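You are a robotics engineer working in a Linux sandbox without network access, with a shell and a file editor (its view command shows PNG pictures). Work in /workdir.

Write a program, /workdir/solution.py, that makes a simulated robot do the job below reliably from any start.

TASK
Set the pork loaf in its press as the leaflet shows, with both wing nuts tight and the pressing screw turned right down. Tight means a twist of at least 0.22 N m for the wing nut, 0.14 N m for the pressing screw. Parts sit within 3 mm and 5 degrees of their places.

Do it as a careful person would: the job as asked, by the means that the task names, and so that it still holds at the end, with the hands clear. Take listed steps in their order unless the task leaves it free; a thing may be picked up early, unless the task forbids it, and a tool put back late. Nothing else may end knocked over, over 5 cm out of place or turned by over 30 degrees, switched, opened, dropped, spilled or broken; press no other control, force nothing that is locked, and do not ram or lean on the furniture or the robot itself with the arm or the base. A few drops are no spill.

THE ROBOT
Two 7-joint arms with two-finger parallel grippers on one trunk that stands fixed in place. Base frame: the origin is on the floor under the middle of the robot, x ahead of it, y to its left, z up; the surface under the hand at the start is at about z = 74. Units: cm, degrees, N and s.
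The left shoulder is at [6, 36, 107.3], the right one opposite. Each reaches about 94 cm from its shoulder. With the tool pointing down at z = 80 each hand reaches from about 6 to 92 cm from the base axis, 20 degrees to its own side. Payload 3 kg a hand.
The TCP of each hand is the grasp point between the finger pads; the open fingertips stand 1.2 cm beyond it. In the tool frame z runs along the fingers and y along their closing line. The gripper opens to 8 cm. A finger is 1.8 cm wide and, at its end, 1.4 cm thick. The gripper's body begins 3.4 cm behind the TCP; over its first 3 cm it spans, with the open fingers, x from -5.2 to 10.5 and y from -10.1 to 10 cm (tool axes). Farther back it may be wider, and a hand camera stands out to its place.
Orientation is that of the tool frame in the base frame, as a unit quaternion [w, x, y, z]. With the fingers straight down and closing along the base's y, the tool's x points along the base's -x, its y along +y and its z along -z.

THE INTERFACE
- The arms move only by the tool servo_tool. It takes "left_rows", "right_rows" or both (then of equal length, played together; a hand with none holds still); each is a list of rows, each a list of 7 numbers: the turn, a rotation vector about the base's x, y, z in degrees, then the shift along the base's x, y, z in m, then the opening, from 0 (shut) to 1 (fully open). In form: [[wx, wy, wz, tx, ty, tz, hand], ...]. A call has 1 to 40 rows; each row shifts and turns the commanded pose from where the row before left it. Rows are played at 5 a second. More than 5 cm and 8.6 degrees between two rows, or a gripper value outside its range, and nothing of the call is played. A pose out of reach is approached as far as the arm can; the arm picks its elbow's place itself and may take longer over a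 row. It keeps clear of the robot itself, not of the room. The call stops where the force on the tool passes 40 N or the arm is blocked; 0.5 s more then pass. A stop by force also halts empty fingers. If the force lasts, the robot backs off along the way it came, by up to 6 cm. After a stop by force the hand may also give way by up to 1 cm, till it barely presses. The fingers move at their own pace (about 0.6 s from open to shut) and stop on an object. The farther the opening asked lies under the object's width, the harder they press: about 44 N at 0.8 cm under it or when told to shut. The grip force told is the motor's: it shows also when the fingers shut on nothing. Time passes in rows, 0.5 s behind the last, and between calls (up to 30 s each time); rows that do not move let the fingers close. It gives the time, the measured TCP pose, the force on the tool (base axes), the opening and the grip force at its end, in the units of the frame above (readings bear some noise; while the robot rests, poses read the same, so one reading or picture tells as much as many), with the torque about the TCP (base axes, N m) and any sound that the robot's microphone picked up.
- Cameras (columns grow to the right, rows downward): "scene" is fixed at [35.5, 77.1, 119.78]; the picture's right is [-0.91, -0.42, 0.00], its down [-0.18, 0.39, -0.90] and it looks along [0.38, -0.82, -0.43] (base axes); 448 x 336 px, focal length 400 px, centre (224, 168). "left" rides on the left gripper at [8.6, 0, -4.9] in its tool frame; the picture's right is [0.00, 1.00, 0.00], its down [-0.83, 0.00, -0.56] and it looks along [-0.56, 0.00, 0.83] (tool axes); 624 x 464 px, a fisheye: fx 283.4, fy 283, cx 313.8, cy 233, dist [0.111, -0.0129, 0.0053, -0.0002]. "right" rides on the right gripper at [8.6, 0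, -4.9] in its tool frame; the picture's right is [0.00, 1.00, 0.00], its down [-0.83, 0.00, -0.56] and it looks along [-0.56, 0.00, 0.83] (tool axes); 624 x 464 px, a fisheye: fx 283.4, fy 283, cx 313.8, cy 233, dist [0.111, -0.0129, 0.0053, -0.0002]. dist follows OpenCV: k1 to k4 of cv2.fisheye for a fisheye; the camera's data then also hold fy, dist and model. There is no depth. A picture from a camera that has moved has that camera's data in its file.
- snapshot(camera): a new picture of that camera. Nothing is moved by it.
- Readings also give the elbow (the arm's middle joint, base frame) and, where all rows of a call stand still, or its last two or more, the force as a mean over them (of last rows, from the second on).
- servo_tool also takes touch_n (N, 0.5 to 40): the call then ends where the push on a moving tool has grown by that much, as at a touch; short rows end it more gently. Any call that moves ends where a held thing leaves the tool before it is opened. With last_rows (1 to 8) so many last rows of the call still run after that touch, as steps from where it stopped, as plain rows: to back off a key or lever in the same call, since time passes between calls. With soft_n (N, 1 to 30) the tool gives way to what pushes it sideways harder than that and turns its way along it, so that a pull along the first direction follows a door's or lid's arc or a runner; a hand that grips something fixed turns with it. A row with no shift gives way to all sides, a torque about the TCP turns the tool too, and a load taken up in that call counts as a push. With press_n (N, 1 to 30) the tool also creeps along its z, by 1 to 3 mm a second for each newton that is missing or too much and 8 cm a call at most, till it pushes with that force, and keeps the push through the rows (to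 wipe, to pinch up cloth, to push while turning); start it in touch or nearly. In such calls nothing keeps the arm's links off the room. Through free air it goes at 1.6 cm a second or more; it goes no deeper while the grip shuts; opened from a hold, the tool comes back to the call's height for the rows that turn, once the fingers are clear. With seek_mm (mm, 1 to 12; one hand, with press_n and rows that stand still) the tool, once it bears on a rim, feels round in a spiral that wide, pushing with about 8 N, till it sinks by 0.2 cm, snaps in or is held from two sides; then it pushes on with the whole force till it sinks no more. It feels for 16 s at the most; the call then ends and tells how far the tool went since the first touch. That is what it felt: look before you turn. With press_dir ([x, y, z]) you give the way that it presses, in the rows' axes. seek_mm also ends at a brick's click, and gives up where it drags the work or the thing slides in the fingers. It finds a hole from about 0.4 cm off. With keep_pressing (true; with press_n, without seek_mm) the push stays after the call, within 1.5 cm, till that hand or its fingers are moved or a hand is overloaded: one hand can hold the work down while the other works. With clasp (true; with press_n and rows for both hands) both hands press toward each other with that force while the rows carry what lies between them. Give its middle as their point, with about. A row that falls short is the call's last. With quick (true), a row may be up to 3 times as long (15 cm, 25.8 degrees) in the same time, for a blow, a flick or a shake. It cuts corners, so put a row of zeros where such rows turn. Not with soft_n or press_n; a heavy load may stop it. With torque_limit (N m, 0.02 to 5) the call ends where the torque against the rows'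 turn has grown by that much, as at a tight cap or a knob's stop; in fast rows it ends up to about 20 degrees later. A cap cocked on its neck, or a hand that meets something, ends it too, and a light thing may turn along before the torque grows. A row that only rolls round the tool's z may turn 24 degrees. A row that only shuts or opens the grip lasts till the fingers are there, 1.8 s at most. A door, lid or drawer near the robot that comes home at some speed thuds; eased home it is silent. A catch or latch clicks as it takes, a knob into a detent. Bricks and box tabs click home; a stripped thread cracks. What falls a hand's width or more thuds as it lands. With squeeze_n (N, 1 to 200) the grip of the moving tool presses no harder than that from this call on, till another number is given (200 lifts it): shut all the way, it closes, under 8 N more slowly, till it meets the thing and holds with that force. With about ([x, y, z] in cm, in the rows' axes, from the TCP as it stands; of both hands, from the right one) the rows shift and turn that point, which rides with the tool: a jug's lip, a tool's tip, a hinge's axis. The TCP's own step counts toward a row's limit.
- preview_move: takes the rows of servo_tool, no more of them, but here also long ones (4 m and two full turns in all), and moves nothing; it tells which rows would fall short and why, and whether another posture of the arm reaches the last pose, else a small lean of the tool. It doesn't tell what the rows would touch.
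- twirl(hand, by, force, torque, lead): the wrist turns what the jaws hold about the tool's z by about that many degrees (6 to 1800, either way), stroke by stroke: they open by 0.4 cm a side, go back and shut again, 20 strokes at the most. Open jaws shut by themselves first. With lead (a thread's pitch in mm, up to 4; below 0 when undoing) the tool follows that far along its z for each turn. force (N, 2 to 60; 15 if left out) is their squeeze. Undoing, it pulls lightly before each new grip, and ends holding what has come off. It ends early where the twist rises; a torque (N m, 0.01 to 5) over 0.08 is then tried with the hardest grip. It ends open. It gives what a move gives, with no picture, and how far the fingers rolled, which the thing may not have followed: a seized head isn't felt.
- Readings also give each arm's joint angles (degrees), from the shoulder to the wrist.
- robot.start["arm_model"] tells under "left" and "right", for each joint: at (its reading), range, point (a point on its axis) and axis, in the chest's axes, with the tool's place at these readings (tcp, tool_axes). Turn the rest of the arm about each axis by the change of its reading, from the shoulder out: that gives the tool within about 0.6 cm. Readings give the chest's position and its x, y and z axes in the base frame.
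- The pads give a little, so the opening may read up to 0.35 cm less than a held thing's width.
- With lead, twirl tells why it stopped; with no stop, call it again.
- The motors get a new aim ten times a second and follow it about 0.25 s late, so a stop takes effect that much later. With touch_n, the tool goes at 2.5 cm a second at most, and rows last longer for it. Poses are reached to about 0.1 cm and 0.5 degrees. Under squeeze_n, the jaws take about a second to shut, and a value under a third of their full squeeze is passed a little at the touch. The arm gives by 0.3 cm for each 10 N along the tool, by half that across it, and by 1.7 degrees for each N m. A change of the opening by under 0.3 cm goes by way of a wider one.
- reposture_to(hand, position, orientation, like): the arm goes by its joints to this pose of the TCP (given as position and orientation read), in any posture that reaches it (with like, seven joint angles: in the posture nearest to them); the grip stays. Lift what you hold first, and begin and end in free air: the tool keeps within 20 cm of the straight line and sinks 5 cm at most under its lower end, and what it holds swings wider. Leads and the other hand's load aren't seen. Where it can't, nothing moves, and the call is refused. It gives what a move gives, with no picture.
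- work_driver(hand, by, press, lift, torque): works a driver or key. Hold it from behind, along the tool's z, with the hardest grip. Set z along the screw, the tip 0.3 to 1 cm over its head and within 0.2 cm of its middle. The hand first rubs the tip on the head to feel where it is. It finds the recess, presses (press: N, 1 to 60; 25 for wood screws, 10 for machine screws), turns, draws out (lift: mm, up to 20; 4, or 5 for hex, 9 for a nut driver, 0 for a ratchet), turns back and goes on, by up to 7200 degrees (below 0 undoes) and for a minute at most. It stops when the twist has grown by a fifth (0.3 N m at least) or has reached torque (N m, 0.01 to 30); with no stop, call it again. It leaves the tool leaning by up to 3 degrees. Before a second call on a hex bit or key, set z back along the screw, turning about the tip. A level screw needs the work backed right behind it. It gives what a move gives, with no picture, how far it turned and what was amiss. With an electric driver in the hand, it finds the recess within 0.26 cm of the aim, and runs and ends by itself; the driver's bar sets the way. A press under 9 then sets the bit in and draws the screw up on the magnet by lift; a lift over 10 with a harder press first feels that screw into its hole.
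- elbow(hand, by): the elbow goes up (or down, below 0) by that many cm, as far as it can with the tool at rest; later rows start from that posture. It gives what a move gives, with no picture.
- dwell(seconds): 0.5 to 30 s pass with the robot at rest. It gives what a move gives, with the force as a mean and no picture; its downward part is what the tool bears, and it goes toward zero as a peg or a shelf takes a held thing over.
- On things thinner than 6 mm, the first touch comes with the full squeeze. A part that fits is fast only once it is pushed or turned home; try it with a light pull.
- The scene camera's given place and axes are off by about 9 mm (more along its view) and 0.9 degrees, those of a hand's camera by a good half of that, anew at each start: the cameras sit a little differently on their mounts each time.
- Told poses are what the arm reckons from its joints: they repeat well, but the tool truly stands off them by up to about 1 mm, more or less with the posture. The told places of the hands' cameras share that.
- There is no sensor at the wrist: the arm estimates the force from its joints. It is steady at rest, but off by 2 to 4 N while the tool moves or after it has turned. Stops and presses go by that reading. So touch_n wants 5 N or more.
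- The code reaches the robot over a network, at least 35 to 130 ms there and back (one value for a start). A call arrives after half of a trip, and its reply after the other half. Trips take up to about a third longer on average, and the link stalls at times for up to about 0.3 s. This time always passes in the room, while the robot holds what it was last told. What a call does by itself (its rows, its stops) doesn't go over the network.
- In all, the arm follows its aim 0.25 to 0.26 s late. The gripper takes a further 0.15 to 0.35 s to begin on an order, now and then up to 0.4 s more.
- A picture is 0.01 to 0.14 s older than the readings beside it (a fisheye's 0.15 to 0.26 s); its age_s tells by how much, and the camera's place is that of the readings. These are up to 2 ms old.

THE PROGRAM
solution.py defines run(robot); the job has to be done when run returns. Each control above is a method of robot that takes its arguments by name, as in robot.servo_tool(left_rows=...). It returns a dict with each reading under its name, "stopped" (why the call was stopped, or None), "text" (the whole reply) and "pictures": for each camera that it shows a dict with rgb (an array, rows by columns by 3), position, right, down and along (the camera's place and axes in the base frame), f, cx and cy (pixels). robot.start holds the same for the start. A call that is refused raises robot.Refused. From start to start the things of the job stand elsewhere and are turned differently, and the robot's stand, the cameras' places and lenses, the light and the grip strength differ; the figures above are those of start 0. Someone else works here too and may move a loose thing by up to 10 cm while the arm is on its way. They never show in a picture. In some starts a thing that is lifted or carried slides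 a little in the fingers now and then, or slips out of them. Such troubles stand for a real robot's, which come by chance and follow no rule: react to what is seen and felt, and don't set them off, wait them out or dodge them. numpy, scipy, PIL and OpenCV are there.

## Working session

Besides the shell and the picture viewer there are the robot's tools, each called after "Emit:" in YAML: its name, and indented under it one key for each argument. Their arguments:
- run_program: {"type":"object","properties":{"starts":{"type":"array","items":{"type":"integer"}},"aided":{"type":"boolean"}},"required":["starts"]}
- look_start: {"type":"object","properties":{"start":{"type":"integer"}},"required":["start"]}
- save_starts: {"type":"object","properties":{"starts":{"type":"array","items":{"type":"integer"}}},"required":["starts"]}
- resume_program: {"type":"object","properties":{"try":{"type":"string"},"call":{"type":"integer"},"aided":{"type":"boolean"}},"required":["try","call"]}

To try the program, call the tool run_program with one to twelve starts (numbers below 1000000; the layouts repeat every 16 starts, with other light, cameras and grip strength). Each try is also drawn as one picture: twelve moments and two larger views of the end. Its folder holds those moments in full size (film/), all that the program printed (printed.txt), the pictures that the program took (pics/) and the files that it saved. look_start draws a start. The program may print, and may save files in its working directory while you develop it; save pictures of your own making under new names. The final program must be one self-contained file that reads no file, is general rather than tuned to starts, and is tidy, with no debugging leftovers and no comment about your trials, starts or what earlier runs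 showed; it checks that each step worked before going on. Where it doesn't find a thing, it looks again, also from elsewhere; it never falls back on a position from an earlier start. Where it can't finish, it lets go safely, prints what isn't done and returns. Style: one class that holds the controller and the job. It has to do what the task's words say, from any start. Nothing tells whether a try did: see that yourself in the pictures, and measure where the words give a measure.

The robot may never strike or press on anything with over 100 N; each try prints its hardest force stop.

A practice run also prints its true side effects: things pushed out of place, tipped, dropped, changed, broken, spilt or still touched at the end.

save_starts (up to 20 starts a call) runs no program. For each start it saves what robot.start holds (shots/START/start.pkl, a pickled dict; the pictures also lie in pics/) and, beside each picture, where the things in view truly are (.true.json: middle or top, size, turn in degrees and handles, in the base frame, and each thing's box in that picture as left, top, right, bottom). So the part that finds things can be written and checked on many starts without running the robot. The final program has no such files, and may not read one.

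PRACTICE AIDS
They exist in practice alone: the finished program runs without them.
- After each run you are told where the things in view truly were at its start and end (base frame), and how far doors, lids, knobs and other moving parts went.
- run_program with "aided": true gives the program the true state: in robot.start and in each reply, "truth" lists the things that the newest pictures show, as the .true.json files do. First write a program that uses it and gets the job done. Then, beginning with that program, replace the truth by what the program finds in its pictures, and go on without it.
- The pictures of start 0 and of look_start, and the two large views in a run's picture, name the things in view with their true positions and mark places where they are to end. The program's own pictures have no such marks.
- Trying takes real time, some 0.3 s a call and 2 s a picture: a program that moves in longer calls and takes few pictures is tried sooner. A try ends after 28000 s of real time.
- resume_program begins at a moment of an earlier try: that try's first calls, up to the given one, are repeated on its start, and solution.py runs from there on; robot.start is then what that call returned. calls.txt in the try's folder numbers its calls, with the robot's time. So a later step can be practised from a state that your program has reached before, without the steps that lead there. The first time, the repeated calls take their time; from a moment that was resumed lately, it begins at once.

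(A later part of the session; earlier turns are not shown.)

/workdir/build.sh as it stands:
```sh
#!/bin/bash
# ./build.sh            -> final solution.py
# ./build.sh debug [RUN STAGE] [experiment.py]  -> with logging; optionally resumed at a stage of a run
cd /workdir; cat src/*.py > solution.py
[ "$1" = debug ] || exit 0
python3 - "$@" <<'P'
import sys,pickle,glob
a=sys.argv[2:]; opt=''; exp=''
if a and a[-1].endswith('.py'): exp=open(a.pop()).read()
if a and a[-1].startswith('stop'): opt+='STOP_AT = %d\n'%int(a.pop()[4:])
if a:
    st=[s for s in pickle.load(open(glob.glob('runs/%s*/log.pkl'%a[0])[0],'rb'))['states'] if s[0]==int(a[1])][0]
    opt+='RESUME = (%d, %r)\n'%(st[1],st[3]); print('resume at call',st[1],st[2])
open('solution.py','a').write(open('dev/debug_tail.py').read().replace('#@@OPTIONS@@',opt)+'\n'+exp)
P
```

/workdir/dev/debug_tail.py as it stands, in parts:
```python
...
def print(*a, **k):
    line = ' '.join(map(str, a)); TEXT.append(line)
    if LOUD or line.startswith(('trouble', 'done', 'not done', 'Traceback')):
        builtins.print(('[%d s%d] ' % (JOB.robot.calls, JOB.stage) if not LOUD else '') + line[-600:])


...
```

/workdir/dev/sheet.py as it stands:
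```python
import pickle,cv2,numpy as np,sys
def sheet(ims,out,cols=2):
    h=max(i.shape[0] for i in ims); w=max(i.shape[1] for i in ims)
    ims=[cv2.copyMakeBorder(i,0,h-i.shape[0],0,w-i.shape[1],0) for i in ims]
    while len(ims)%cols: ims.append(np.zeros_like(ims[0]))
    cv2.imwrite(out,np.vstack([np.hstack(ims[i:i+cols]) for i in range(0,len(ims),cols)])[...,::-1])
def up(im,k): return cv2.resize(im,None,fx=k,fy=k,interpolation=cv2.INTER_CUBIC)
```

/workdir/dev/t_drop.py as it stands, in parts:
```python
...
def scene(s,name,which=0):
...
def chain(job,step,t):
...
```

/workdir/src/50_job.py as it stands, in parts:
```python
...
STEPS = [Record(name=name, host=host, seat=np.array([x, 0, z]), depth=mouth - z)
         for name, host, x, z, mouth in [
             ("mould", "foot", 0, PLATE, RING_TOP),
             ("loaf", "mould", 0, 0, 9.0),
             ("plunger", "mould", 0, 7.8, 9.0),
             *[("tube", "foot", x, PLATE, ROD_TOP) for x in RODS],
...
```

```bash
cd /workdir && cat src/00_head.py src/15_parts.py src/40_arms.py && cat dev/t_drop.py && cat dev/debug_tail.py
```

```text
"""Sets a wrapped pork loaf in its screw press, with two arms and their hand cameras.

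Lengths are in cm, angles in degrees, forces in N. Poses are 4 x 4 matrices in the base frame.
"""
import functools
import itertools
from types import SimpleNamespace as Record

import cv2
import numpy as np
from scipy import ndimage
from scipy.linalg import block_diag
from scipy.optimize import least_squares
from scipy.spatial import ConvexHull
from scipy.spatial.transform import Rotation, Slerp

# The robot.
HANDS = ("left", "right")
SIDE = dict(left=1, right=-1)
SHOULDER = np.array([6, 36, 107.3])
REACH = 71.1                    # farthest that the wrist is taken from the shoulder
DOWN = np.diag([-1.0, 1, -1])   # the tool's axes with the fingers pointing down
FINGERTIP = 1.17                # how far the fingers stand beyond the tool's point

# The press: heights above the underside of its foot, and where the rods stand along it.
PLATE, RING_TOP, TUBE_TOP, BAR_TOP, ROD_TOP = 1.2, 1.9, 13.2, 14.4, 16.0
RODS = (-7.0, 7.0)
SHANK = 2.3                     # length of the pressing screw below its collar
BOARD = 0.8                     # thickness of the boards that the parts are laid out on
TABLE_WIDTH = 120.0
ROUND = ("mould", "loaf", "plunger", "tube")
TWO_ENDED = ("mould", "loaf", "tube", "bar")

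# Seeing.
AREA = np.array([[44.0, 116.0], [-72.0, 76.0]])     # x and y of the region that is searched
COLOURS = ("table", "bamboo", "steel", "edge", "dark", "red", "green", "brass")
LARGE = 12.0                    # radius above which a thing can only lie flat
TRUST = 0.3                     # weight of one edge point against what is expected of a pose
SURE = 0.42                     # share of a thing's edges that has to be seen
HELD_WELL = 0.7                 # the same for a held part whose pose leaves no doubt

# Planning.
MARGINS = (0.2, 0.4, 0.8, 1.4, 2.4)     # clearances at which the room for the hand is judged
STOPOVER_PRICE = 9.0            # cost of putting a part down to grip it anew
DRAG_PRICE = 6.0                # cost of sliding the press foot


# ---------------------------------------------------------------- the things

def cylinder(radius, low, high, x=0.0, y=0.0, count=32):
    return turned([(radius, low), (radius, high)], x, y, count)


def loaf_shape():
    end = [(2.08, 0), (2.3, 0.18), (2.4, 0.45)]
    ties = [cylinder(2.43, z - 0.22, z + 0.22) for z in (1.56, 3.9, 6.24)]
    return shape([turned(end + [(radius, 7.8 - z) for radius, z in end])] + ties,
                 [(2.08, 0, 0, 7.8, 1), (2.08, 0, 0, 0, -1)])


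def plunger_shape():
    return shape([turned([(2.35, 0), (2.5, 0.15), (2.5, 0.4)], count=48),
                  turned([(0.9, 0.4), (0.9, 2.9), (0.8, 3)])], [(0.8, 0, 0, 3, 1)])


def foot_shape():
    plate = np.vstack([box(9.46, 4.96, (0, PLATE - 0.05)), box(9.41, 4.91, (PLATE - 0.01, PLATE))])
    rod = [(0.4, PLATE), (0.39, ROD_TOP - 0.2), (0.2, ROD_TOP)]
    return shape([plate, cylinder(3.55, PLATE, RING_TOP)] + [turned(rod, x) for x in RODS],
                 [(3.18, 0, 0, RING_TOP, 1)])


def nut_shape():
    rim = [(0.5, 0.4), (0.9, 0.4), (1.45, 0.6), (2.1, 1.6), (2, 2.3), (1.35, 2.3), (0.7, 1.1)]
    wing = np.array([(x, y, z) for x, z in rim for y in (-0.22, 0.22)])
    return shape([cylinder(0.9, 0, 1.2), wing, wing * [-1, 1, 1]],
                 [(0.39, 0, 0, 1.2, 1), (0.39, 0, 0, 0, -1)], 0.12)


def bar_shape():
    holes = [(radius, x, 0, z, side) for radius, x in ((0.44, RODS[0]), (0.44, RODS[1]), (0.55, 0))
             for z, side in ((0, -1), (1.2, 1))]
    return shape([box(8.8, 1.4, (0, 1.2))], holes)


def pipe_shape(outer, inner, height):
    return shape([cylinder(outer, 0, height, count=48 if outer > 2 else 32)],
                 [(inner, 0, 0, height, 1), (inner, 0, 0, 0, -1)])


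def rack_shape():
    """The block, pegs and rails that one of the boards carries."""
    rails = [box((x - 0.5, x + 0.5), (3, 9), (BOARD, BOARD + 0.8)) for x in (-4, 4)]
    pegs = [cylinder(0.3, BOARD, BOARD + 1, x, -6, count=12) for x in (0, 10)]
    return shape([box((-11.6, -8.4), (-7.6, -4.4), (BOARD, BOARD + 2.6))] + rails + pegs,
                 [(0.55, -10, -6, BOARD + 2.6, 1)])


def rests(*choices):
    """Orientations to look for a thing in, from triples of a lean, a range of yaws and its step."""
    return [about_z(yaw) @ about_x(lean) for lean, span, step in choices
            for yaw in range(0, span, step)]


def tumbled(name):
    """Orientations of a part that may have come to lean on anything."""
    leans = range(20, 91 if name in TWO_ENDED else 171, 20)
    ways = rests(*[(lean, 360, round(22 / np.sin(np.radians(lean)))) for lean in leans])
    turns = [0] if name in ROUND else range(0, 180, 30)
    return [way @ about_z(turn) for way in ways for turn in turns]


@functools.cache
def kinds():
    """Each kind of thing: its shape, its colour, and how it may lie. Origin: middle of the base."""
    round_ended = rests((0, 1, 1), (90, 180, 15))
    board = [box(16.5, 12.5, (0, BOARD))] + [box(x, 12.5, (BOARD, BOARD + 0.4))
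                                             for x in ((-16.5, -15.9), (15.9, 16.5))]
    tent = np.vstack([box(21, 9.65, (0, 0.01)), box(21, 0.01, (26.5, 26.51))])
    screw = [turned([(0.37, 0), (0.45, 0.08), (0.45, SHANK)]), cylinder(0.9, SHANK, 4.5),
             rounded(2.6, 0.7, (4.5, 6), 0.45)]
    table = {
        "board": (shape(board, spacing=0.5), "bamboo", rests((0, 180, 4))),
        "leaflet": (shape([tent], spacing=0.5), "steel", rests((0, 180, 3))),
        "foot": (foot_shape(), "steel", rests((0, 180, 6))),
        "bar": (bar_shape(), "red", rests((0, 180, 6), (45, 360, 6), (90, 180, 6))),
        "loaf": (loaf_shape(), "green", round_ended),
        "tube": (pipe_shape(0.89, 0.43, 12), "dark", rests((0, 1, 1), (90, 180, 8))),
        "nut": (nut_shape(), "brass", rests((0, 180, 20), (100, 360, 20), (180, 180, 20))),
        "screw": (shape(screw, spacing=0.15), "dark", rests((0, 180, 20), (104, 360, 15))),
        "mould": (pipe_shape(2.88, 2.56, 9), "edge",
                  rests((0, 1, 1), (12, 360, 45), (90, 180, 10))),
        "plunger": (plunger_shape(), "steel", rests((0, 1, 1), (122, 360, 20), (180, 1, 1))),
    }
    table["rack"], table["peg"] = (rack_shape(), None, []), (shape([cylinder(0.4, 0, 3)]), None, [])
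    found = {name: Record(name=name, body=body, bulk=body, colour=colour, rests=ways)
             for name, (body, colour, ways) in table.items()}
    stave = box((2.53, 2.86), 0.46, (0, 9))
    found["mould"].bulk = shape([stave @ about_z(yaw) for yaw in range(0, 360, 18)], spacing=9)
    return found


# ---------------------------------------------------------------- what the arms can reach

def tool_pose(position, yaw=0.0, pitch=0.0):
    """A pose of the tool; with no yaw and pitch its fingers point down and close along y."""
    return pose(position, about_z(yaw) @ about_y(pitch) @ DOWN)


def lean_of(tools):
    return np.degrees(np.arccos(np.clip(-tools[..., 2, 2], -1, 1)))


def posture(hand, tools):
    """The arm's posture, elbow up, at tool poses; usable tells whether it can take them."""
    point, z = tools[..., :3, 3], tools[..., :3, 2]
    shoulder = SHOULDER * [1, SIDE[hand], 1]
    forearm = unit(point - 20.7 * z - shoulder) - [0, 0, 0.5]
    for _ in range(3):
        inward = unit(z * (forearm * z).sum(-1, keepdims=True) - forearm)
        wrist = point - 20.7 * z + 8.8 * inward
        reach = np.linalg.norm(wrist - shoulder, axis=-1, keepdims=True)
        out = (wrist - shoulder) / reach
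        up = unit([0, 0, 1] - out * out[..., 2:])
        bend = np.arccos(np.clip((reach ** 2 + 39.3 ** 2 - 32.7 ** 2) / (2 * reach * 39.3), -1, 1))
        elbow = wrist - 39.3 * (out * np.cos(bend) - up * np.sin(bend))
        forearm = out * np.cos(bend + 0.21) - up * np.sin(bend + 0.21)
    hinge = np.cross(z, inward)
    twist = np.arctan2((tools[..., :3, 0] * hinge).sum(-1), (tools[..., :3, 0] * inward).sum(-1))
    twist = wrapped(45 - SIDE[hand] * np.degrees(twist)) - 45
    upright = (hinge * np.cross(up, out)).sum(-1)
    usable = ((reach[..., 0] < REACH) & (reach[..., 0] > 30) & (abs(twist + 45) < 154)
              & ((forearm * z).sum(-1) < 0.97) & (upright > 0.3) & (lean_of(tools) < 66))
    return Record(wrist=wrist, elbow=elbow, hinge=hinge, twist=twist, reach=reach[..., 0],
                  usable=usable, outward=out)


def route(hand, start, goal):
    """Tool poses from start to goal on a straight line, with the wrist turning the way it can."""
    ends = np.array([start, goal])
    leans = np.array([turn_of(swing([0, 0, -1], tool[:3, 2])) for tool in ends])
    yaws = heading((spin(-leans) @ ends[:, :3, :3] @ DOWN)[..., 0])
    bearings = heading(ends[:, :3, 3] - SHOULDER * [1, SIDE[hand], 1])
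    expected = np.diff(SIDE[hand] * posture(hand, ends).twist + bearings)[0]
    turn = expected + wrapped(yaws[1] - yaws[0] - expected)
    shares = np.linspace(0, 1, 41)[:, None]
    tools = np.tile(np.eye(4), (len(shares), 1, 1))
    tools[:, :3, :3] = (spin(leans[0] + shares * (leans[1] - leans[0]))
                        @ spin((yaws[0] + shares * turn) * [0, 0, 1]) @ DOWN)
    tools[:, :3, 3] = start[:3, 3] + shares * (goal[:3, 3] - start[:3, 3])
    return tools


def arched(tools, lack):
    """A path raised where it lacks height and lowered where it need not be high, without dips."""
    shifts = np.linalg.norm(np.diff(tools[:, :2, 3], axis=0), axis=1)
    turns = np.linalg.norm(np.diff(tools[:, :3, :2], axis=0), axis=1).max(1)
    way = np.r_[0, np.cumsum(shifts + 12 * turns)]
    needed = np.maximum(tools[:, 2, 3] + lack, tools[[0, -1], 2, 3].min())
    needed[[0, -1]] = np.maximum(needed[[0, -1]], tools[[0, -1], 2, 3])
    heights = (needed - 1.2 * (abs(way[:, None] - way) - 2).clip(0)).max(1)
    heights = np.minimum(np.maximum.accumulate(heights), np.maximum.accumulate(heights[::-1])[::-1])
    tops, shares = raised(tools, heights - tools[:, 2, 3]), np.linspace(0, 1, 8)[1:-1]
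    up, down = (raised([tools[end]] * 6, shares * (heights[end] - tools[end, 2, 3]))
                for end in (0, -1))
    return np.concatenate([up, tops, down[::-1]])


def within_reach(hand, tools):
    """The poses drawn toward the shoulder where they are too far from it."""
    arm, tools = posture(hand, tools), tools.copy()
    tools[..., :2, 3] -= arm.outward[..., :2] * np.maximum(arm.reach - REACH, 0)[..., None]
    return tools


def steps_along(tools, stride, turn=8.0):
    """Turns and shifts that follow a path at an even pace, starting and ending gently."""
    rotations = Rotation.from_matrix(tools[:, :3, :3])
    turns = np.degrees((rotations[1:] * rotations[:-1].inv()).magnitude())
    lengths = np.linalg.norm(np.diff(tools[:, :3, 3], axis=0), axis=1)
    progress = np.r_[0, np.cumsum(np.maximum(lengths / stride, turns / turn) + 1e-6)]
    paces = np.ones(int(progress[-1]) + 1)
    if len(paces) > 2:
        paces = np.r_[0.5, paces[1:], 0.5]
    marks = np.r_[0, np.cumsum(paces)] / paces.sum() * progress[-1]
    marks[-1] = progress[-1]
    rotations = Slerp(progress, rotations)(marks)
    places = np.column_stack([np.interp(marks, progress, axis) for axis in tools[:, :3, 3].T])
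    return np.hstack([(rotations[1:] * rotations[:-1].inv()).as_rotvec(degrees=True),
                      np.diff(places, axis=0) / 100])


# ---------------------------------------------------------------- room for the hand

def skin(solids, pitch):
    """Points all over the surface of convex solids."""
    body, points = shape(solids, spacing=pitch), []
    for corners, planes in zip(solids, body.planes):
        spans = [np.linspace(low, high, int((high - low) / pitch) + 2)
                 for low, high in zip(corners.min(0), corners.max(0))]
        cloud = np.array(np.meshgrid(*spans)).reshape(3, -1).T
        gaps = (cloud @ planes[:, :3].T + planes[:, 3]).max(1)
        points.append(cloud[(gaps < 0.01) & (gaps > -0.6 * pitch)])
    return np.vstack([body.corners, body.points, *points]).astype(np.float32)


@functools.cache
def palm_points():
    """The gripper without its fingers: body, wrist, counterweight, camera and its strut."""
    wrist = np.vstack([cylinder(4.5, -15.5, -10.5, count=16), box(2.3, (0, 9.2), (-13.5, -10.5))])
    strut = np.vstack([box((2, 2.1), 0.6, (-9.8, -8.3)), box((8, 8.1), 0.6, (-7.2, -5.8))])
    return skin([box(2.2, 10.2, (-11, -3.35)), cylinder(3.3, -10.5, -8.3, count=12), wrist, strut,
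                 box((-5.3, -2.2), 1.7, (-8.2, -4.0)), box((7.6, 11), 1.5, (-7, -3.1))], 0.7)


@functools.cache
def finger_points(opening):
    upper = np.vstack([box(1, (0.2, 1.6), (-1.1, -1)), box(1.05, (0.9, 2.7), (-3.4, -2.4))])
    finger = skin([box(0.9, (0, 1.42), (-1, FINGERTIP)), upper], 0.45) + [0, opening / 2, 0]
    return np.vstack([finger, finger * [1, -1, 1]]).astype(np.float32)


def height_map(bodies, table, pitch):
    """The height of what stands on the table, given as pairs of a shape and its pose."""
    places = grid(pitch)
    heights = np.full(places.shape[:2], table, np.float32)
    for body, frame in bodies:
        for corners, planes in zip(body.solids, body.planes):
            x, y = cells_of(carried(frame, corners), pitch)
            window = np.s_[x.min():x.max() + 1, y.min():y.max() + 1]
            planes = planes @ inverse(frame)
            rising = planes[:, 2] >= 0
            slopes = np.where(rising, 1, -1) * np.maximum(abs(planes[:, 2]), 1e-6)
            levels = -(places[window] @ planes[:, :2].T + planes[:, 3]) / slopes
            top = levels[..., rising].min(-1)
            solid = top >= levels[..., ~rising].max(-1)
            heights[window] = np.maximum(heights[window], np.where(solid, top, table))
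    return heights


def obstacles(bodies, table, sides):
    """Height maps, widened by each of MARGINS and for the arm; beside the table all is wall."""
    heights, across = height_map(bodies, table, 0.2), grid(0.2)[0, :, 1]
    heights[:, (across < sides[0]) | (across > sides[1])] = table + 27
    widened = [cv2.dilate(heights, cv2.getStructuringElement(
        cv2.MORPH_ELLIPSE, (2 * round(margin / 0.2) + 1,) * 2)) for margin in MARGINS]
    radii = np.hypot(*np.mgrid[-6:7, -6:7])
    arm = ndimage.grey_dilation(ndimage.maximum_filter(heights, 5)[::5, ::5], footprint=radii <= 6,
                                structure=np.sqrt(np.maximum(36 - radii ** 2, 0)))
    return Record(widened=widened, arm=arm)


def headroom(heights, tools, points):
    """How far points that ride with the tool stay above a height map, for each tool pose."""
    placed = points @ tools[:, :3, :3].transpose(0, 2, 1).astype(np.float32)
    placed += tools[:, None, :3, 3]
    return (placed[..., 2] - heights[cells_of(placed, 0.2)]).min(1)


def arm_headroom(maps, hand, tools):
    arm = posture(hand, tools)
    head = tools[:, :3, 3] - 20.7 * tools[:, :3, 2]
    balls = [head + share * (arm.wrist - head) for share in (0, 0.5)]
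    balls += [arm.wrist + offset * arm.hinge for offset in (3.5, 7)]
    balls += [arm.wrist + share * (arm.elbow - arm.wrist) for share in np.arange(0, 0.8, 0.08)]
    balls = np.array(balls)
    return (balls[..., 2] - maps.arm[cells_of(balls, 1.0)]).min(0)


def crowding(maps, hand, tools, opening):
    """A cost for how near the hand comes to things at each pose; infinite where it would touch."""
    costs = np.where(posture(hand, tools).usable, 0.0, np.inf)
    costs[arm_headroom(maps, hand, tools) < 0.3] = np.inf
    for points, gap, prices in ((finger_points(round(opening, 1)), 0.08, (np.inf, 1, 0.5, 0, 0)),
                                (palm_points(), 0.25, (np.inf, np.inf, 3, 1.2, 0.4))):
        doubtful = np.flatnonzero(np.isfinite(costs))
        for heights, price in list(zip(maps.widened, prices))[::-1]:
            if price and len(doubtful):
                doubtful = doubtful[headroom(heights, tools[doubtful], points) < gap]
                costs[doubtful] += price
    return costs


def strain(hand, tools):
    """A cost for leaning the tool, stretching the arm and twisting the wrist far."""
    arm = posture(hand, tools)
    return ((lean_of(tools) / 22) ** 2 + 1.5 * ramp(arm.reach, REACH - 3, REACH)
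            + 0.2 * ((arm.twist + 45) / 150) ** 2)
"""t_drop.py NAME N [seed]: plans for a part that has dropped somewhere on its way to the press"""
import sys; sys.path.insert(0,'/workdir/dev')
from env import *
exec(compile(open('/workdir/src/50_job.py').read(),'job','exec'))
def scene(s,name,which=0):
    th,_=pickle.load(open(f'/workdir/dev/found{s}.pkl','rb')); job=PressSetter(Record(start={}))
    job.inside=np.minimum(_,99); job.things=[Record(name=n,frame=f,step=None,score=.7,misses=0) for n,f in th]; job.foot=job.named('foot')[0]
    b=min(job.named('board'),key=lambda t:t.frame[1,3]); job.fixtures=[Record(name='rack',frame=b.frame if b.frame[1,0]<0 else b.frame@pose(rotation=about_z(180)))]
    job.foot.frame=pose([*job.foot.frame[:2,3],74],about_z(heading(job.foot.frame[:3,0])))
    try: job.foot.frame=pickle.load(open(f'/tmp/drag{s}.pkl','rb'))
    except FileNotFoundError:
        d=plan_drag(job.maps,job.inside,job.foot,job.loose())
        if d: job.foot.frame=slid(job.foot.frame,d.move[None])[0]
        pickle.dump(job.foot.frame,open(f'/tmp/drag{s}.pkl','wb'))
    for step in STEPS:
        t=[t for t in job.loose() if t.name==step.name][0]
        if t.name=='tube': job.fixtures.append(Record(name='peg',frame=t.frame))
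        if step.name==name:
            if not which: return job,step,t
            which-=1
        job.note_mounted(t,step)
        if t.name in THREADS: t.frame=job.seat_of(step)@pose((0,0,-.75))
def chain(job,step,t):
    name=step.name; out=[]
    for leg in range(5):
        place=make_place(spun(job.seat_of(step),180 if name=='bar' else 10),step.depth,SLIDE[name],True); m=job.maps(t)
        c=plan_carry(m,job.inside,name,t.frame,place)
        if c is None: out.append('NONE pick%.0f'%pick_cost(m,name,t.frame)); return False,out
        p=best_place(m,c.hand,c.place,c.grip.tool,c.grip.width)
        out.append('%s%.0f/%.0f c%.0f T%.0f'%(c.hand[0],lean_of(c.tool),lean_of(p.frame@c.grip.tool),c.cost,angle_between(p.frame[:3,2],[0,0,1]))+(' r%.1f'%p.rise if p.rise else '')+(' ROUGH%.1f'%c.grip.width if c.grip.rough else ''))
        if c.place.final: return True,out
        t.frame=job.settled(name,p.rest)
    return False,out
LEAN=dict(nut=121,plunger=122,screw=97,tube=90,mould=90,loaf=90,bar=0)
def dropped(job,t,rng,lean):
    m=job.maps(t); kind=kinds()[t.name]; a,b=t.frame[:2,3],job.foot.frame[:2,3]
    while True:
        xy=a+rng.uniform(0,1)*(b-a)+rng.normal(size=2)*3; F=resting(kind,about_z(rng.uniform(0,360))@about_x(lean),[*xy,0])
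        H=height_map(job.bodies(t),74.,.2)[cells_of(carried(F,kind.body.points),.2)] if 0 else m.widened[0][cells_of(carried(F,kind.body.points),.2)]
        if np.ptp(H)<.15 and H.max()<75.4 and job.inside[cells_of(xy,.5)]>1: return raised(F,H.max())
if __name__=='__main__':
    name=sys.argv[1]; rng=np.random.default_rng(int(sys.argv[3]) if len(sys.argv)>3 else 0); ok=0; N=int(sys.argv[2])
    for k in range(N):
        s=k%16; job,step,t=scene(s,name,rng.integers(2) if name in('nut','tube') else 0)
        t.frame=job.settled(name,dropped(job,t,rng,float(sys.argv[4]) if len(sys.argv)>4 else LEAN[name])); at=t.frame.copy(); t0=time.time()
        good,out=chain(job,step,t); ok+=good
        print(k,at[:3,3].round(1),'%.0fs'%(time.time()-t0),' > '.join(out),flush=True)
    print(name,ok,'of',N)


# ================================================================ development only
import pickle, time, traceback, base64, zlib, builtins
np.set_printoptions(linewidth=200, suppress=True, precision=2)
LOG = dict(views=[], fits=[], states=[])
RESUME = None
STOP_AT = None
LOUD = False
#@@OPTIONS@@
_fit, _joined = fit, joined
TEXT = []


def print(*a, **k):
    line = ' '.join(map(str, a)); TEXT.append(line)
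    if LOUD or line.startswith(('trouble', 'done', 'not done', 'Traceback')):
        builtins.print(('[%d s%d] ' % (JOB.robot.calls, JOB.stage) if not LOUD else '') + line[-600:])


def joined(parts):
    r = _joined(parts); r.first_part = parts[0][0]; r.parts = [(_name(b), f) for b, f in parts]
    return r


def _name(body):
    return next((n for n, k in kinds().items() if k.body is getattr(body, 'first_part', body)), '?')


def fit(body, frame, views, spread, others=(), pivot=None):
    r = _fit(body, frame, views, spread, others, pivot)
    if len(views) == 1 and hasattr(views[0], 'number') and not JOB.surveying and not JOB.holding:
        LOG['fits'].append(dict(name=_name(body), parts=getattr(body, 'parts', None), view=views[0].number, start=frame, frame=r.frame, score=r.score, spread=spread, pivot=pivot,
                                others=[(next(n for n, k in kinds().items() if k.bulk is b), f) for b, f in others]))
        print('      fit#%d v%d %s %.2f d%s r%s' % (len(LOG['fits']) - 1, views[0].number, _name(body), r.score, r.frame[:3, 3] - frame[:3, 3], turn_of(r.frame[:3, :3] @ frame[:3, :3].T).round(1)))
    return r


class Counting:
    def __init__(self, robot):
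        self.robot, self.calls, self.start, self.Refused = robot, 0, robot.start, robot.Refused

    def __getattr__(self, name):
        def call(**k):
            self.calls += 1
            return getattr(self.robot, name)(**k)
        return call


class Debug(PressSetter):
    surveying = holding = False

    def measure_hold(self, view):
        global fit
        before, scores, logged = self.held.pose, [], fit
        def quiet(*a, **k):
            r = _fit(*a, **k); scores.append(r.score); return r
        fit = quiet
        try:
            r = super().measure_hold(view)
        finally:
            fit = logged
        LOG['fits'].append(dict(name=self.held.thing.name, view=view.number, frame=view.tool @ self.held.pose, score=max(scores), others=[]))
        step = self.held.pose[:3, 3] - before[:3, 3]
        print('      %s#%d v%d hold %s first %.2f best %.2f of %d d%s' % ('SLID' if np.linalg.norm(step) > 0.4 else 'fit', len(LOG['fits']) - 1, view.number, self.held.thing.name, scores[0], max(scores), len(scores), step))
        return r

    def say(self, *a):
        print('[%d t%.0f]' % (self.robot.calls, self.state['t']), *a)

    def brief(self):
        h = self.hand
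        return '%s p%s F%s Tz%.2f w%.2f' % (h[0], np.array(self.state[h + '_position']), np.array(self.state[h + '_wrist_force']).round(1), self.state[h + '_wrist_torque'][2], self.state[h + '_gripper_width']) if h else ''

    def play(self, steps, rest=0, **options):
        r = super().play(steps, rest, **options)
        sound = {k: v for k, v in self.state.items() if 'sound' in k or 'heard' in k or 'microphone' in k}
        if (r and 'torque grew' not in r) or sound or (options and 'torque_limit' not in options):
            self.say('   play', options, self.brief(), (r or '')[:110], sound or '')
        return r

    def follow(self, paths, stride, rest=2):
        before = {h: self.state[h + '_joint angles'] for h in paths}
        try:
            super().follow(paths, stride, rest)
        except Trouble:
            for h, p in paths.items():
                self.say('   MISS', h, 'goal', p[-1][:3, 3], 'is', self.tool(h)[:3, 3], 'turn', turn_of(self.tool(h)[:3, :3] @ p[-1][:3, :3].T), 'J', before[h], '->', self.state[h + '_joint angles'], 'elbow', self.state[h + '_elbow'], 'model twist %.0f' % posture(h, p[-1]).twist)
                LOG.setdefault('misses', []).append((self.robot.calls, h, p, dict(self.state, pictures=None)))
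            self.say('   TEXT', ' | '.join(l for l in self.state['text'].split('\n') if not l.startswith(('left_', 'right_', 'chest')))[:500])
            raise

    def open_to(self, width):
        self.last_width = self.reading('gripper_width')
        r = super().open_to(width)
        if not width and self.stage not in (9, 11, 13): self.say('   shut', self.brief(), 'G%.0f' % self.reading('grasp_force'))
        return r

    def look(self, hand=None):
        v = super().look(hand)
        v.number = len(LOG['views'])
        LOG['views'].append(dict(jpg=cv2.imencode('.png', v.rgb)[1], call=self.robot.calls, **{k: getattr(v, k) for k in ('hand', 'tool', 'width', 'told_eye', 'told_axes', 'focal', 'centre', 'bend')}))
        return v

    def survey(self):
        self.surveying, t, n = True, time.process_time(), len(LOG['views'])
        LOG.setdefault('surveys', []).append((n, self.pack()))
        try:
            super().survey()
        finally:
            self.surveying = False
            self.say('survey v%d %.0fs table %.2f' % (n, time.process_time() - t, self.table), ' '.join('%s%s%s' % (x.name[:3], carried(x.frame, kinds()[x.name].body.middle).round(1), 'T%.0f' % angle_between(x.frame[:3, 2], [0, 0, 1]) if x.frame[2, 2] < .9999 else '') for x in self.things + self.fixtures if x.frame is not None and not getattr(x, 'step', 0)))

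    def pick(self, thing, carry):
        self.say(' pick', thing.name, carry.hand, 'cost %.1f lean %.0f' % (carry.cost, lean_of(carry.tool)), 'grip', carry.grip.tool[:3, 3], carry.grip.width, 'skew', carry.grip.skew, 'ROUGH' if carry.grip.rough else '', 'final', carry.place.final)
        super().pick(thing, carry)
        self.say(' picked', self.brief())

    def aim(self, step, before=None):
        r = super().aim(step, before)
        self.say('   aim', r.point, 'n', r.count, 'KEPT' if r is before else '', 'hold', self.held.pose[:3, 3], 'part', (self.tool() @ self.held.pose)[:3, 3] - r.point, 'lean %.1f' % angle_between((self.tool() @ self.held.pose)[:3, 2], [0, 0, 1]))
        return r

    def let_go(self, opening, frame):
        self.say('   letgo', self.held.thing.name, 'part', (self.tool() @ self.held.pose)[:3, 3], 'seat', frame[:3, 3], self.brief())
        super().let_go(opening, frame)

    def stroke(self, thing, angle, pace, limit):
        z = self.height_left(thing)
        r = super().stroke(thing, angle, pace, limit)
        self.say('   STROKE %.0f/%.0f twist %.2f %s left %.2f J7 %.0f |' % (angle, (z - self.height_left(thing)) / THREADS[thing.name].pitch * 360, r[0], 'STOP' if r[1] else '', self.height_left(thing), self.reading('joint angles')[6]), self.brief(), 'held w%.2f' % self.last_width)
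        return r

    def lift_elbow(self, hand):
        j = self.state[hand + '_joint angles']
        super().lift_elbow(hand)
        if abs(j[2]) > 24: self.say('   elbow', hand, j[:3], self.state[hand + '_joint angles'][:3])

    def turn_home(self, step):
        super().turn_home(step)
        thing = next(t for t in self.things if t.step is step)
        self.say(' tight', thing.name, 'left %.2f' % self.height_left(thing))

    def pack(self):
        keep = {k: v for k, v in vars(self).items() if k not in ('robot', 'state', 'resumed') and not callable(v)}
        return base64.b85encode(zlib.compress(pickle.dumps(keep))).decode()

    def keep(self, label):
        LOG['states'].append((self.stage, self.robot.calls, label, self.pack()))
        return True

    def persist(self, action, *a):
        label = action.__name__ + (' %s' % a[0].name if a else '')
        self.stage += 1
        if RESUME and self.stage < self.resumed:
            return
        if STOP_AT == self.stage and self.keep(label):
            raise SystemExit
        self.keep(label)
        self.say('== stage', self.stage, label)
        super().persist(action, *a)


def run(robot):
    global JOB
    JOB = job = Debug(Counting(robot))
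    job.stage = 0
    if RESUME:
        vars(job).update(pickle.loads(zlib.decompress(base64.b85decode(RESUME[1]))))
        job.resumed, job.stage, job.robot.calls = job.stage, 0, RESUME[0]
        for x in job.things + [job]:
            x.step = x.step and next(s for s in STEPS if s.name == x.step.name and s.seat[0] == x.step.seat[0])
    t = time.process_time()
    try:
        (EXPERIMENT if 'EXPERIMENT' in globals() else Debug.run)(job)
    except BaseException:
        print(traceback.format_exc())
    job.say('end, cpu %.0f' % (time.process_time() - t))
    LOG.update(mounts=job.mounts, tints=job.tints, things=job.things, table=job.table)
    pickle.dump(LOG, open('log.pkl', 'wb'))
    open('log.txt', 'w').write('\n'.join(TEXT) + '\n')
```

```bash
cd /workdir && cat dev/env.py | head -30; cat > dev/t_plan.py <<'E'
"""t_plan.py [layouts]: plans for all steps of the normal layouts"""
from t_drop import *
for s in map(int,sys.argv[1:]) if len(sys.argv)>1 else range(16):
    out=[]; seen={}
    for step in STEPS:
        which=seen[step.name]=seen.get(step.name,-1)+1
        job,st,t=scene(s,step.name,which); t0=time.time()
        good,o=chain(job,st,t)
        if len(o)>1 or not good or time.time()-t0>8: out.append('%s(%.0fs): %s'%(step.name,time.time()-t0,' > '.join(o)))
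    print(s,' | '.join(out),flush=True)
E
cd dev && (OMP_NUM_THREADS=1 python3 t_plan.py 0 1 2 3 4 5 6 7 > /tmp/p0.txt 2>&1 & OMP_NUM_THREADS=1 python3 t_plan.py 8 9 10 11 12 13 14 15 > /tmp/p1.txt 2>&1; wait; cat /tmp/p0.txt /tmp/p1.txt)
```

```text
import sys,glob,pickle,json,time; sys.path.insert(0,'/workdir/dev')
from sheet import *
np.set_printoptions(linewidth=200,suppress=True,precision=2)
for f in sorted(glob.glob('/workdir/src/[0-4]*.py')): exec(compile(open(f).read(),f,'exec'))
CAL=pickle.load(open('/workdir/dev/cal.pkl','rb'))
RC=np.array([[0,1,0],[-.8272,0,-.5619],[-.5619,0,.8272]])
def views_of(path,s):
    out=[]
    for sh in pickle.load(open(glob.glob(path)[0]+'/shots.pkl','rb')):
        h=sh['cam']; p=sh['pic']
        R=Rotation.from_matrix(np.array([p['right'],p['down'],p['along']]).T@RC).as_matrix()
        v=make_view(p,h,pose(p['position']-R@[8.6,0,-4.9],R),sh['read'][h+'_gripper_width']); v.tag=sh['tag']
        correct_view(v,CAL[s][:6] if h=='left' else CAL[s][6:12]); out.append(v)
    return out
def survey_of(s): return views_of(f'/workdir/runs/00[45]_start{s}',s)
def truth_of(s):
    out=[];seen=set()
    for c in ['scene','left','right']:
        for t in json.load(open(f'/workdir/shots/{s}/pics/000_{c}.true.json'))['things']:
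            k=(t['name'],tuple(t['centre']))
            if k not in seen: seen.add(k); out.append(t)
    return out
def overlay(body,frame,v,size=300,others=(),margin=1.25):
    P,px,n=outline(body,frame,v,others,limit=400)
    if len(px)==0: return np.zeros((size,size,3),np.uint8)
    c=(px.min(0)+px.max(0))/2; r=(px.max(0)-px.min(0)).max()/2*margin+4; k=size/2/r
    im=cv2.warpAffine(v.rgb,np.array([[k,0,size/2-k*c[0]],[0,k,size/2-k*c[1]]]),(size,size),flags=cv2.INTER_CUBIC)
    for q in (px-c)*k+size/2: cv2.circle(im,(int(q[0]*16),int(q[1]*16)),12,(0,255,255),-1,cv2.LINE_AA,4)
    return im
def ortho(v,frame,w,h,k=100,cx=0,cy=0,grid=True):
0 screw(8s): r4/13 c47 T97 r0.9 > r7/7 c30 T97 r0.8 > r37/60 c15 T0
1 
2 
3 
4 bar(2s): l18/11 c20 T0 r0.7 > l0/0 c0 T0
5 
6 
7 mould(3s): l19/30 c13 T0 > r0/0 c0 T0
8 
9 
10 
11 
12 
13 
14 loaf(18s): l10/14 c30 T90 > l40/50 c18 T0 r3.3 | bar(2s): r9/11 c13 T0 r0.7 > r0/0 c0 T0
15 
```

```bash
cd /workdir && ls runs | tr '\n' ' '; grep -h "pick screw\|pick loaf" runs/018_start16/log.txt runs/026_start30/log.txt; diff src_028/45_plans.py src/45_plans.py | head -150
```

```text
002_start0 003_start3 004_start0 004_start1 004_start2 004_start3 004_start4 004_start5 004_start6 004_start7 005_start10 005_start11 005_start12 005_start13 005_start14 005_start15 005_start8 005_start9 006_start3 007_start9 008_start2 008_start9 009_start2 010_start3 010_start9 011_start3 012_start3 013_start3 014_start3 015_start3 016_start3 017_start3 018_start16 018_start19 018_start20 018_start22 019_start16 019_start19 019_start20 019_start22 020_start20 021_start19 022_start19 023_start19 024_start19 025_start19 025_start20 025_start22 025_start23 026_start18 026_start25 026_start26 026_start27 026_start30 026_start31 027_start100 027_start101 027_start102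 027_start103 027_start104 027_start105 027_start106 027_start107 027_start96 027_start97 027_start98 027_start99 028_start32 028_start33 028_start34 028_start36 028_start37 028_start40 028_start44 028_start45 [52 t118]  pick loaf left cost 1.7 lean 0 grip [0. 0. 7.] 4.84 skew 0 final True
[319 t588]  pick screw right cost 8.7 lean 14 grip [0.  0.  5.3] 5.2 skew 0 final False
[331 t610]  pick screw right cost 5.5 lean 7 grip [0.  0.  5.3] 5.2 skew 0 final False
[343 t635]  pick screw right cost 15.0 lean 37 grip [0.  0.  5.3] 5.2 skew 0 final True
[61 t145]  pick loaf left cost 2.9 lean 10 grip [0. 0. 7.] 4.84 skew 0 final False
[73 t187]  pick loaf right cost 17.1 lean 40 grip [0.  0.  7.4] 4.84 skew 0 final True
[125 t281]  pick loaf right cost 9.9 lean 40 grip [0. 0. 6.] 4.84 skew 0 final False
[140 t327]  pick loaf right cost 1.3 lean 0 grip [0. 0. 7.] 4.84 skew 0 final True
[182 t389]  pick loaf right cost 1.3 lean 0 grip [0. 0. 7.] 4.84 skew 0 final True
[524 t1053]  pick screw right cost 0.0 lean 0 grip [0.  0.  5.2] 1.4 skew 0 final True
10c10
<     plunger=[(0, 0, 2.75, 1.8, 0.2, 0), (0, 0, 2.1, 1.8, 0.6, 1)],
---
>     plunger=[(0, 0, 2.75, 1.8, 0.2, 0), (0, 0, 2.1, 1.8, 0.6, 1), (0, 0, 0.2, 5.0, 0.7, 8)],
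13c13
<     nut=[(90, 0, 1.85, 4.15, 0.7, 0), (0, 0, 1.4, 1.8, 0.45, 2)],
---
>     nut=[(90, 0, 1.85, 4.15, 0.7, 0), (0, 0, 1.4, 1.8, 0.45, 2), (90, 0, 1.6, 4.15, 1.1, 6)],
21,22c21,28
< STOPOVERS = dict(mould=UPRIGHT + LYING, loaf=UPRIGHT + LYING, tube=UPRIGHT + LYING, plunger=UPRIGHT,
<                  bar=FLAT, nut=FLAT, screw=[(rotation, 2) for rotation in rests((97, 360, 45))])
---
> STOPOVERS = dict(mould=UPRIGHT + LYING, loaf=UPRIGHT + LYING, tube=UPRIGHT + LYING, bar=FLAT,
>                  plunger=UPRIGHT + [(rotation, 2) for rotation in rests((122, 360, 45))],
>                  nut=FLAT + [(rotation, 2) for rotation in rests((121, 360, 45))],
>                  screw=[(rotation, 2) for rotation in rests((97, 360, 45))])
> # Points on the rim of a part's base, and how far it may be tipped over them and still fall back.
> TIPPING = dict(nut=[((0, y, 0), angle) for y in (-0.9, 0.9) for angle in (25, 36)],
>                plunger=[((x, 0, 0), 50) for x in (-2.4, 2.4)],
>                bar=[((0, y, 0), 60) for y in (-1.4, 1.4)])
48a55,61
> def fits_round(name, tool, opening):
>     """Whether the open hand, in this pose on a part, stays clear of it."""
>     body, palm = kinds()[name].body, palm_points()
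>     return (gap_to(body, carried(tool, finger_points(opening))).min() > 0.2
>             and gap_to(body, carried(tool, palm[palm[:, 2] > -6.5])).min() > 0.3)
> 
> 
52,53d64
<     body, ways = kinds()[name].body, []
<     near_palm = palm_points()[palm_points()[:, 2] > -6.5]
55c66,67
<     pitches = range(-30, 31, 10) if name == "bar" else range(-130, 131, 10)
---
>     pitches = range(-30, 31, 10) if name == "bar" else range(-170, 181, 10)
>     ways = []
60,61c72
<         if (gap_to(body, carried(tool, finger_points(opening))).min() > 0.2
<                 and gap_to(body, carried(tool, near_palm)).min() > 0.3):
---
>         if fits_round(name, tool, opening):
63,64c74,97
<             ways.append(Record(tool=tool, width=width, opening=opening, skew=skew, spare=spare,
<                                price=price))
---
>             ways.append(Record(tool=tool, width=width, opening=opening, skew=skew, rough=False,
>                                spare=spare, price=price))
>     return sorted(ways, key=lambda way: way.price)
> 
> 
> def rough_grips(name, frame):
>     """Grips from above across a part as it lies; it may twist in them, so they only move it aside."""
>     body, ways = kinds()[name].body, []
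>     points = carried(frame, body.points)
>     spots = [body.middle + share * (body.corners.max(0) - body.middle) * axis
>              for axis in np.eye(3)[np.ptp(body.corners, axis=0) > 7] for share in (-0.6, 0.6)]
>     for spot, yaw, pitch, play in itertools.product(
>             [body.middle, *spots], range(0, 360, 15), (0, -20, 20, -40, 40), (1.4, 0.8)):
>         point = carried(frame, spot)
>         point[2] = max(point[2], points[:, 2].min() + 1.0)
>         tool = tool_pose(point, yaw, pitch)
>         local = carried(inverse(tool), points)
>         across = local[abs(local[:, 0]) < 1.2, 1]
>         tool = inverse(frame) @ tool @ pose((0, (across.min() + across.max()) / 2, 0))
>         width, opening = np.ptp(across), round(np.ptp(across) + play, 1)
>         if opening <= 8 and fits_round(name, tool, opening):
>             price = 2 * width + np.linalg.norm(spot - body.middle) + 2 * (1.4 - play)
>             ways.append(Record(tool=tool, width=width, opening=opening, skew=0, rough=True,
>                                spare=0.7, price=price))
94c127,128
<     return Record(cost=costs[best], frame=frames[best], rise=rise[best], opening=opening)
---
>     return Record(cost=costs[best], frame=frames[best], rest=frames[best] @ inverse(place.tip),
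>                   rise=rise[best], opening=opening)
97,98c131,132
< def best_carry(maps, name, frame, place, bound=np.inf):
<     """The cheapest way for one hand to take a part from its pose to a place, or None."""
---
> def best_carry(maps, name, ways, start, places, bound=np.inf):
>     """The cheapest way for one hand to take a part from one place to any of these, or None."""
100,109c134,144
<     for (number, grip), hand in itertools.product(enumerate(grips(name)), HANDS):
<         if grip.price < bound and not (grip.skew and place.final):
<             if (number, hand) not in place.costs:
<                 spot = best_place(maps, hand, place, grip.tool, grip.width)
<                 place.costs[number, hand] = spot.cost
<             cost = grip.price + place.costs[number, hand]
<             tool, more = best_pick(maps, hand, name, frame, grip) if cost < bound else (None, 0)
<             if cost + more < bound:
<                 bound = cost + more
<                 best = Record(cost=bound, hand=hand, grip=grip, tool=tool, place=place)
---
>     for place, (number, grip), hand in itertools.product(places, enumerate(ways), HANDS):
>         key, cost = (number, grip.rough, hand), grip.price + place.price + place.onward
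>         if cost < bound and not (grip.skew and place.final):
>             if key not in start.picks:
>                 start.picks[key] = best_pick(maps, hand, name, start.rest, grip)
>             tool, more = start.picks[key]
>             if cost + more < bound and key not in place.costs:
>                 place.costs[key] = best_place(maps, hand, place, grip.tool, grip.width).cost
>             cost += more + place.costs.get(key, np.inf)
>             if cost < bound:
>                 best, bound = Record(cost=cost, hand=hand, grip=grip, tool=tool, place=place), cost
113,115c148,154
< def make_place(frames, depth=0.0, slide=0.0, final=False):
<     """Equally good poses for a part, how deep it goes in there, and how far it may slide in."""
<     return Record(frames=frames, depth=depth, slide=slide, final=final, costs={})
---
> def make_place(frames, depth=0.0, slide=0.0, final=False, tip=np.eye(4), price=0.0):
>     """Equally good poses for a part, how deep it goes in there, and how far it may slide in.
> 
>     With a tip, the part is let go that much off its pose. onward is the cost of going on from here.
>     """
>     return Record(frames=frames @ tip, rest=frames[0], depth=depth, slide=slide, final=final,
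>                   tip=tip, price=price, onward=0.0 if final else np.inf, picks={}, costs={})
135,136c174,179
<                 frame = resting(kind, rotation, [*places[cell], heights[cell]])
<                 found.append(make_place(twins(name, frame), slide=1.0))
---
>                 frames = twins(name, resting(kind, rotation, [*places[cell], heights[cell]]))
>                 found.append(make_place(frames, slide=1.0, price=STOPOVER_PRICE))
>                 for rim, angle in TIPPING.get(name, []) if rotation[2, 2] > 0.99 else []:
>                     turn = angle * unit(np.cross([0, 0, 1], rim))
>                     tip = nudged(np.eye(4), np.array(rim), np.r_[0, 0, 0, turn])
>                     found.append(make_place(frames, slide=2.0, tip=tip, price=2 * STOPOVER_PRICE))
143,151c186,200
<     best = best_carry(maps, name, frame, place)
<     bound = best.cost - STOPOVER_PRICE if best else np.inf
<     for stop in stopovers(maps, inside, name, STOPOVERS[name]) if bound > 1 else []:
<         onward = best_carry(maps, name, stop.frames[0], place, bound)
<         later = onward.cost if onward else 40 + 20 * (stop.frames[0][2, 2] < 0.5)
<         first = best_carry(maps, name, frame, stop, bound - later) if later < bound else None
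<         if first:
<             best, bound = first, first.cost + later
<     return best
---
>     start, ways = make_place(frame[None]), grips(name)
>     best = best_carry(maps, name, ways, start, [place])
>     if best and best.cost < STOPOVER_PRICE + 1:
>         return best
>     stops, goals = stopovers(maps, inside, name, STOPOVERS[name]), [place]
>     for _ in range(3):
>         bound = best.cost if best else np.inf
>         for stop in stops:
>             onward = best_carry(maps, name, ways, stop, goals, min(stop.onward, bound - stop.price))
>             stop.onward = onward.cost if onward else stop.onward
>         goals = sorted(stops, key=lambda stop: stop.price + stop.onward)
>         best = best_carry(maps, name, ways, start, goals, bound) or best
>         if best:
>             return best
```

```bash
cd /workdir && ./build.sh debug 028_start32 10 && cat dev/stage.sh dev/brief.sh && ./dev/stage.sh 028_start32 10 11 | head -30
```

```text
resume at call 285 install nut
#!/bin/bash
# stage.sh RUN FROM TO [width]
awk -v a="== stage $2 " -v b="== stage $3 " 'index($0,a){f=1} index($0,b){f=0} f' /workdir/runs/$1*/log.txt | grep -v "elbow [lr]" | sed 's/boa[^]]*\]//g; s/lea\[[^]]*\]//; s/stopped in row \([0-9]*\) ([a-z]* hand)/row\1/; s/the force on the tool changed.*/touch/; s/it sank and bears.*/sank/; s/; the commanded.*//; s/, .press_dir.: \[0, 0, -1\]//' | cut -c1-${4:-200}
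#!/bin/bash
# essentials of a run's log
for d in /workdir/runs/$1*; do echo "### $(basename $d)"; grep -v "^      fit\|Traceback\|^  File\|^    [a-z~(]\|^SystemExit\|^$" $d/log.txt | grep -E "${2:-trouble|not found|pick |seek|stopped|end,|Error|not done}" | sed 's/stopped in row \([0-9]*\) ([a-z]* hand)/row\1/; s/the force on the tool changed.*/touch/; s/it sank and bears.*/sank/; s/; the commanded.*//; s/, .press_dir.: \[0, 0, -1\]//' | cut -c1-${3:-170}; done
[285 t550] == stage 10 install nut
[285 t550]  pick nut right cost 1.0 lean 0 grip [0.   0.   1.85] 4.15 skew 0 final True
      fit#69 v46 nut 0.66 d[-0.03 -0.03 -0.03] r[0.1 0.1 0.2]
      fit#70 v46 screw 0.66 d[ 0.2   0.04 -0.02] r[0.8 2.1 1.5]
[289 t556]    play {'touch_n': 7.0} r p[ 55.56 -27.3   76.13] F[ 0.   0.6 -0.9] Tz-0.06 w5.65  
[290 t558]    shut r p[ 55.56 -27.29  76.12] F[ 0.   0.5 -0.8] Tz-0.06 w4.07 G30
[291 t561]    play {'touch_n': 15.0} r p[ 55.54 -27.33  80.2 ] F[ 1.1  0.  -1.8] Tz-0.06 w4.07  
[291 t561]  picked r p[ 55.54 -27.33  80.2 ] F[ 1.1  0.  -1.8] Tz-0.06 w4.07
[292 t564]    play {} r p[ 62.67 -10.56  88.87] F[-0.4  0.5 -1.3] Tz0.04 w0.00 row11: the held thing left the tool
[292 t564]    MISS right goal [69.01  3.78 95.13] is [ 62.67 -10.56  88.87] turn [ 0.08  0.28 23.11] J [-8.2, 23.2, 16.0, 135.5, -15.8, 23.1, -105.2] -> [9.2, 26.9, 15.7, 111.0, -9.6, 43.7, -69.0] elb
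[292 t564]    TEXT t: 564.0 | right joints allow a turn about the tool's z of: [230.0, -170.0] | row11: the held thing left the tool
trouble: the arm was stopped: row11: the held thing left the tool
[320 t602] survey v47 29s table 74.00    foo[62.8  0.6 82. ] nut[ 60.5 -19.1  75.7]T121 scr[ 63.9 -13.   75.3]T102 peg[76.5 17.9 76.3] peg[64.5 17.8 76.3] rac[ 71.6 -30.4  76.1]
trouble: no nut is seen that a hand can take
[347 t669] survey v61 3s table 74.00    foo[62.8  0.6 82. ] nut[ 60.5 -19.1  75.6]T122 scr[ 63.9 -13.   75.3]T102 peg[76.5 17.9 76.3] peg[64.5 17.8 76.3] rac[ 71.7 -30.4  76.1]
trouble: no nut is seen that a hand can take
[375 t711] survey v75 3s table 74.00    foo[62.8  0.7 82. ] nut[ 60.5 -19.1  75.6]T122 scr[ 63.9 -13.   75.2]T102 peg[76.5 17.9 76.3] peg[64.5 17.8 76.3] rac[ 71.6 -30.4  76.1]
trouble: no nut is seen that a hand can take
[404 t755] survey v89 3s table 74.00    foo[62.8  0.6 82. ] nut[ 60.5 -19.1  75.7]T122 scr[ 63.9 -13.   75.3]T102 peg[76.5 17.9 76.3] peg[64.5 17.8 76.3] rac[ 71.7 -30.4  76.1]
trouble: no nut is seen that a hand can take
[433 t798] survey v103 3s table 74.00    foo[62.8  0.6 82. ] nut[ 60.5 -19.1  75.7]T122 scr[ 63.9 -13.   75.3]T102 peg[76.5 17.9 76.3] peg[64.5 17.8 76.3] rac[ 71.7 -30.4  76.1]
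trouble: no nut is seen that a hand can take
[460 t841] survey v117 3s table 74.00    foo[62.8  0.6 82. ] nut[ 60.5 -19.1  75.7]T122 scr[ 63.9 -13.   75.2]T102 peg[76.5 17.9 76.3] peg[64.5 17.8 76.3] rac[ 71.7 -30.4  76.1]
trouble: no nut is seen that a hand can take
not done: put the nut in place; tighten the nut; put the screw in place; tighten the screw; move the hands clear
[465 t857] end, cpu 131
```

Emit:
resume_program:
  try: "028_start32"
  call: 285

```text
start 32: the program ran to its end; ended at 1489 s after 456 calls; force stops 0; side effects: none; picture: runs/029_start32/film.png
truly, at the start (base frame, cm): press foot middle [63.9, -1.8, 82.0], turned 24.0 degrees; steel mould middle [75.9, 24.0, 79.3], turned 18.0 degrees; wrapped pork loaf middle [80.3, 35.5, 78.7], turned -158.0 degrees; press plunger middle [56.0, 35.2, 75.9], turned 47.0 degrees; cross bar middle [72.0, -24.6, 75.4], turned 90.0 degrees; spacer tube middle [64.5, 17.9, 80.8], turned -90.0 degrees; spacer tube middle [76.4, 18.0, 80.8], turned -90.0 degrees; wing nut middle [55.6, -27.4, 75.1], turned 36.0 degrees; wing nut middle [71.8, -37.3, 75.9], turned -168.0 degrees; pressing screw middle [63.4, -13.5, 75.4], turned 152.0 degrees; bamboo board middle [71.0, -31.0, 75.7], turned -90.0 degrees; bamboo board middle [70.4, 28.5, 75.9], turned -90.0 degrees
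truly, at the end (base frame, cm): press foot middle [62.8, 0.6, 82.0], turned 26.0 degrees; steel mould middle [62.7, 0.6, 79.7], turned 126.0 degrees; press plunger middle [62.7, 0.7, 84.5], turned -70.0 degrees; cross bar middle [62.8, 0.6, 87.8], turned 26.0 degrees; spacer tube middle [69.1, 3.6, 81.2], turned -98.0 degrees; spacer tube middle [56.5, -2.5, 81.2], turned -107.0 degrees; wing nut middle [69.1, 3.6, 89.5], turned 124.0 degrees; wing nut middle [56.5, -2.5, 89.5], turned 120.0 degrees; pressing screw middle [62.8, 0.6, 89.0], turned -173.0 degrees; bamboo board middle [70.4, 28.5, 75.9], turned -90.0 degrees; bamboo board middle [71.0, -31.0, 75.7], turned -90.0 degrees
[292 s10] trouble: the arm was stopped: stopped in row 11 (right hand): the held thing left the tool; the commanded pose is now the measured one
[334 s10] trouble: things near the nut are not where they were
[367 s10] trouble: the nut has left the fingers: stopped in row 5 (right hand): the held thing left the tool; the commanded pose is now the measured one
[398 s10] trouble: things near the nut are not where they were
[741 s14] done: the loaf is in the press, and the nuts and the screw are tight
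```

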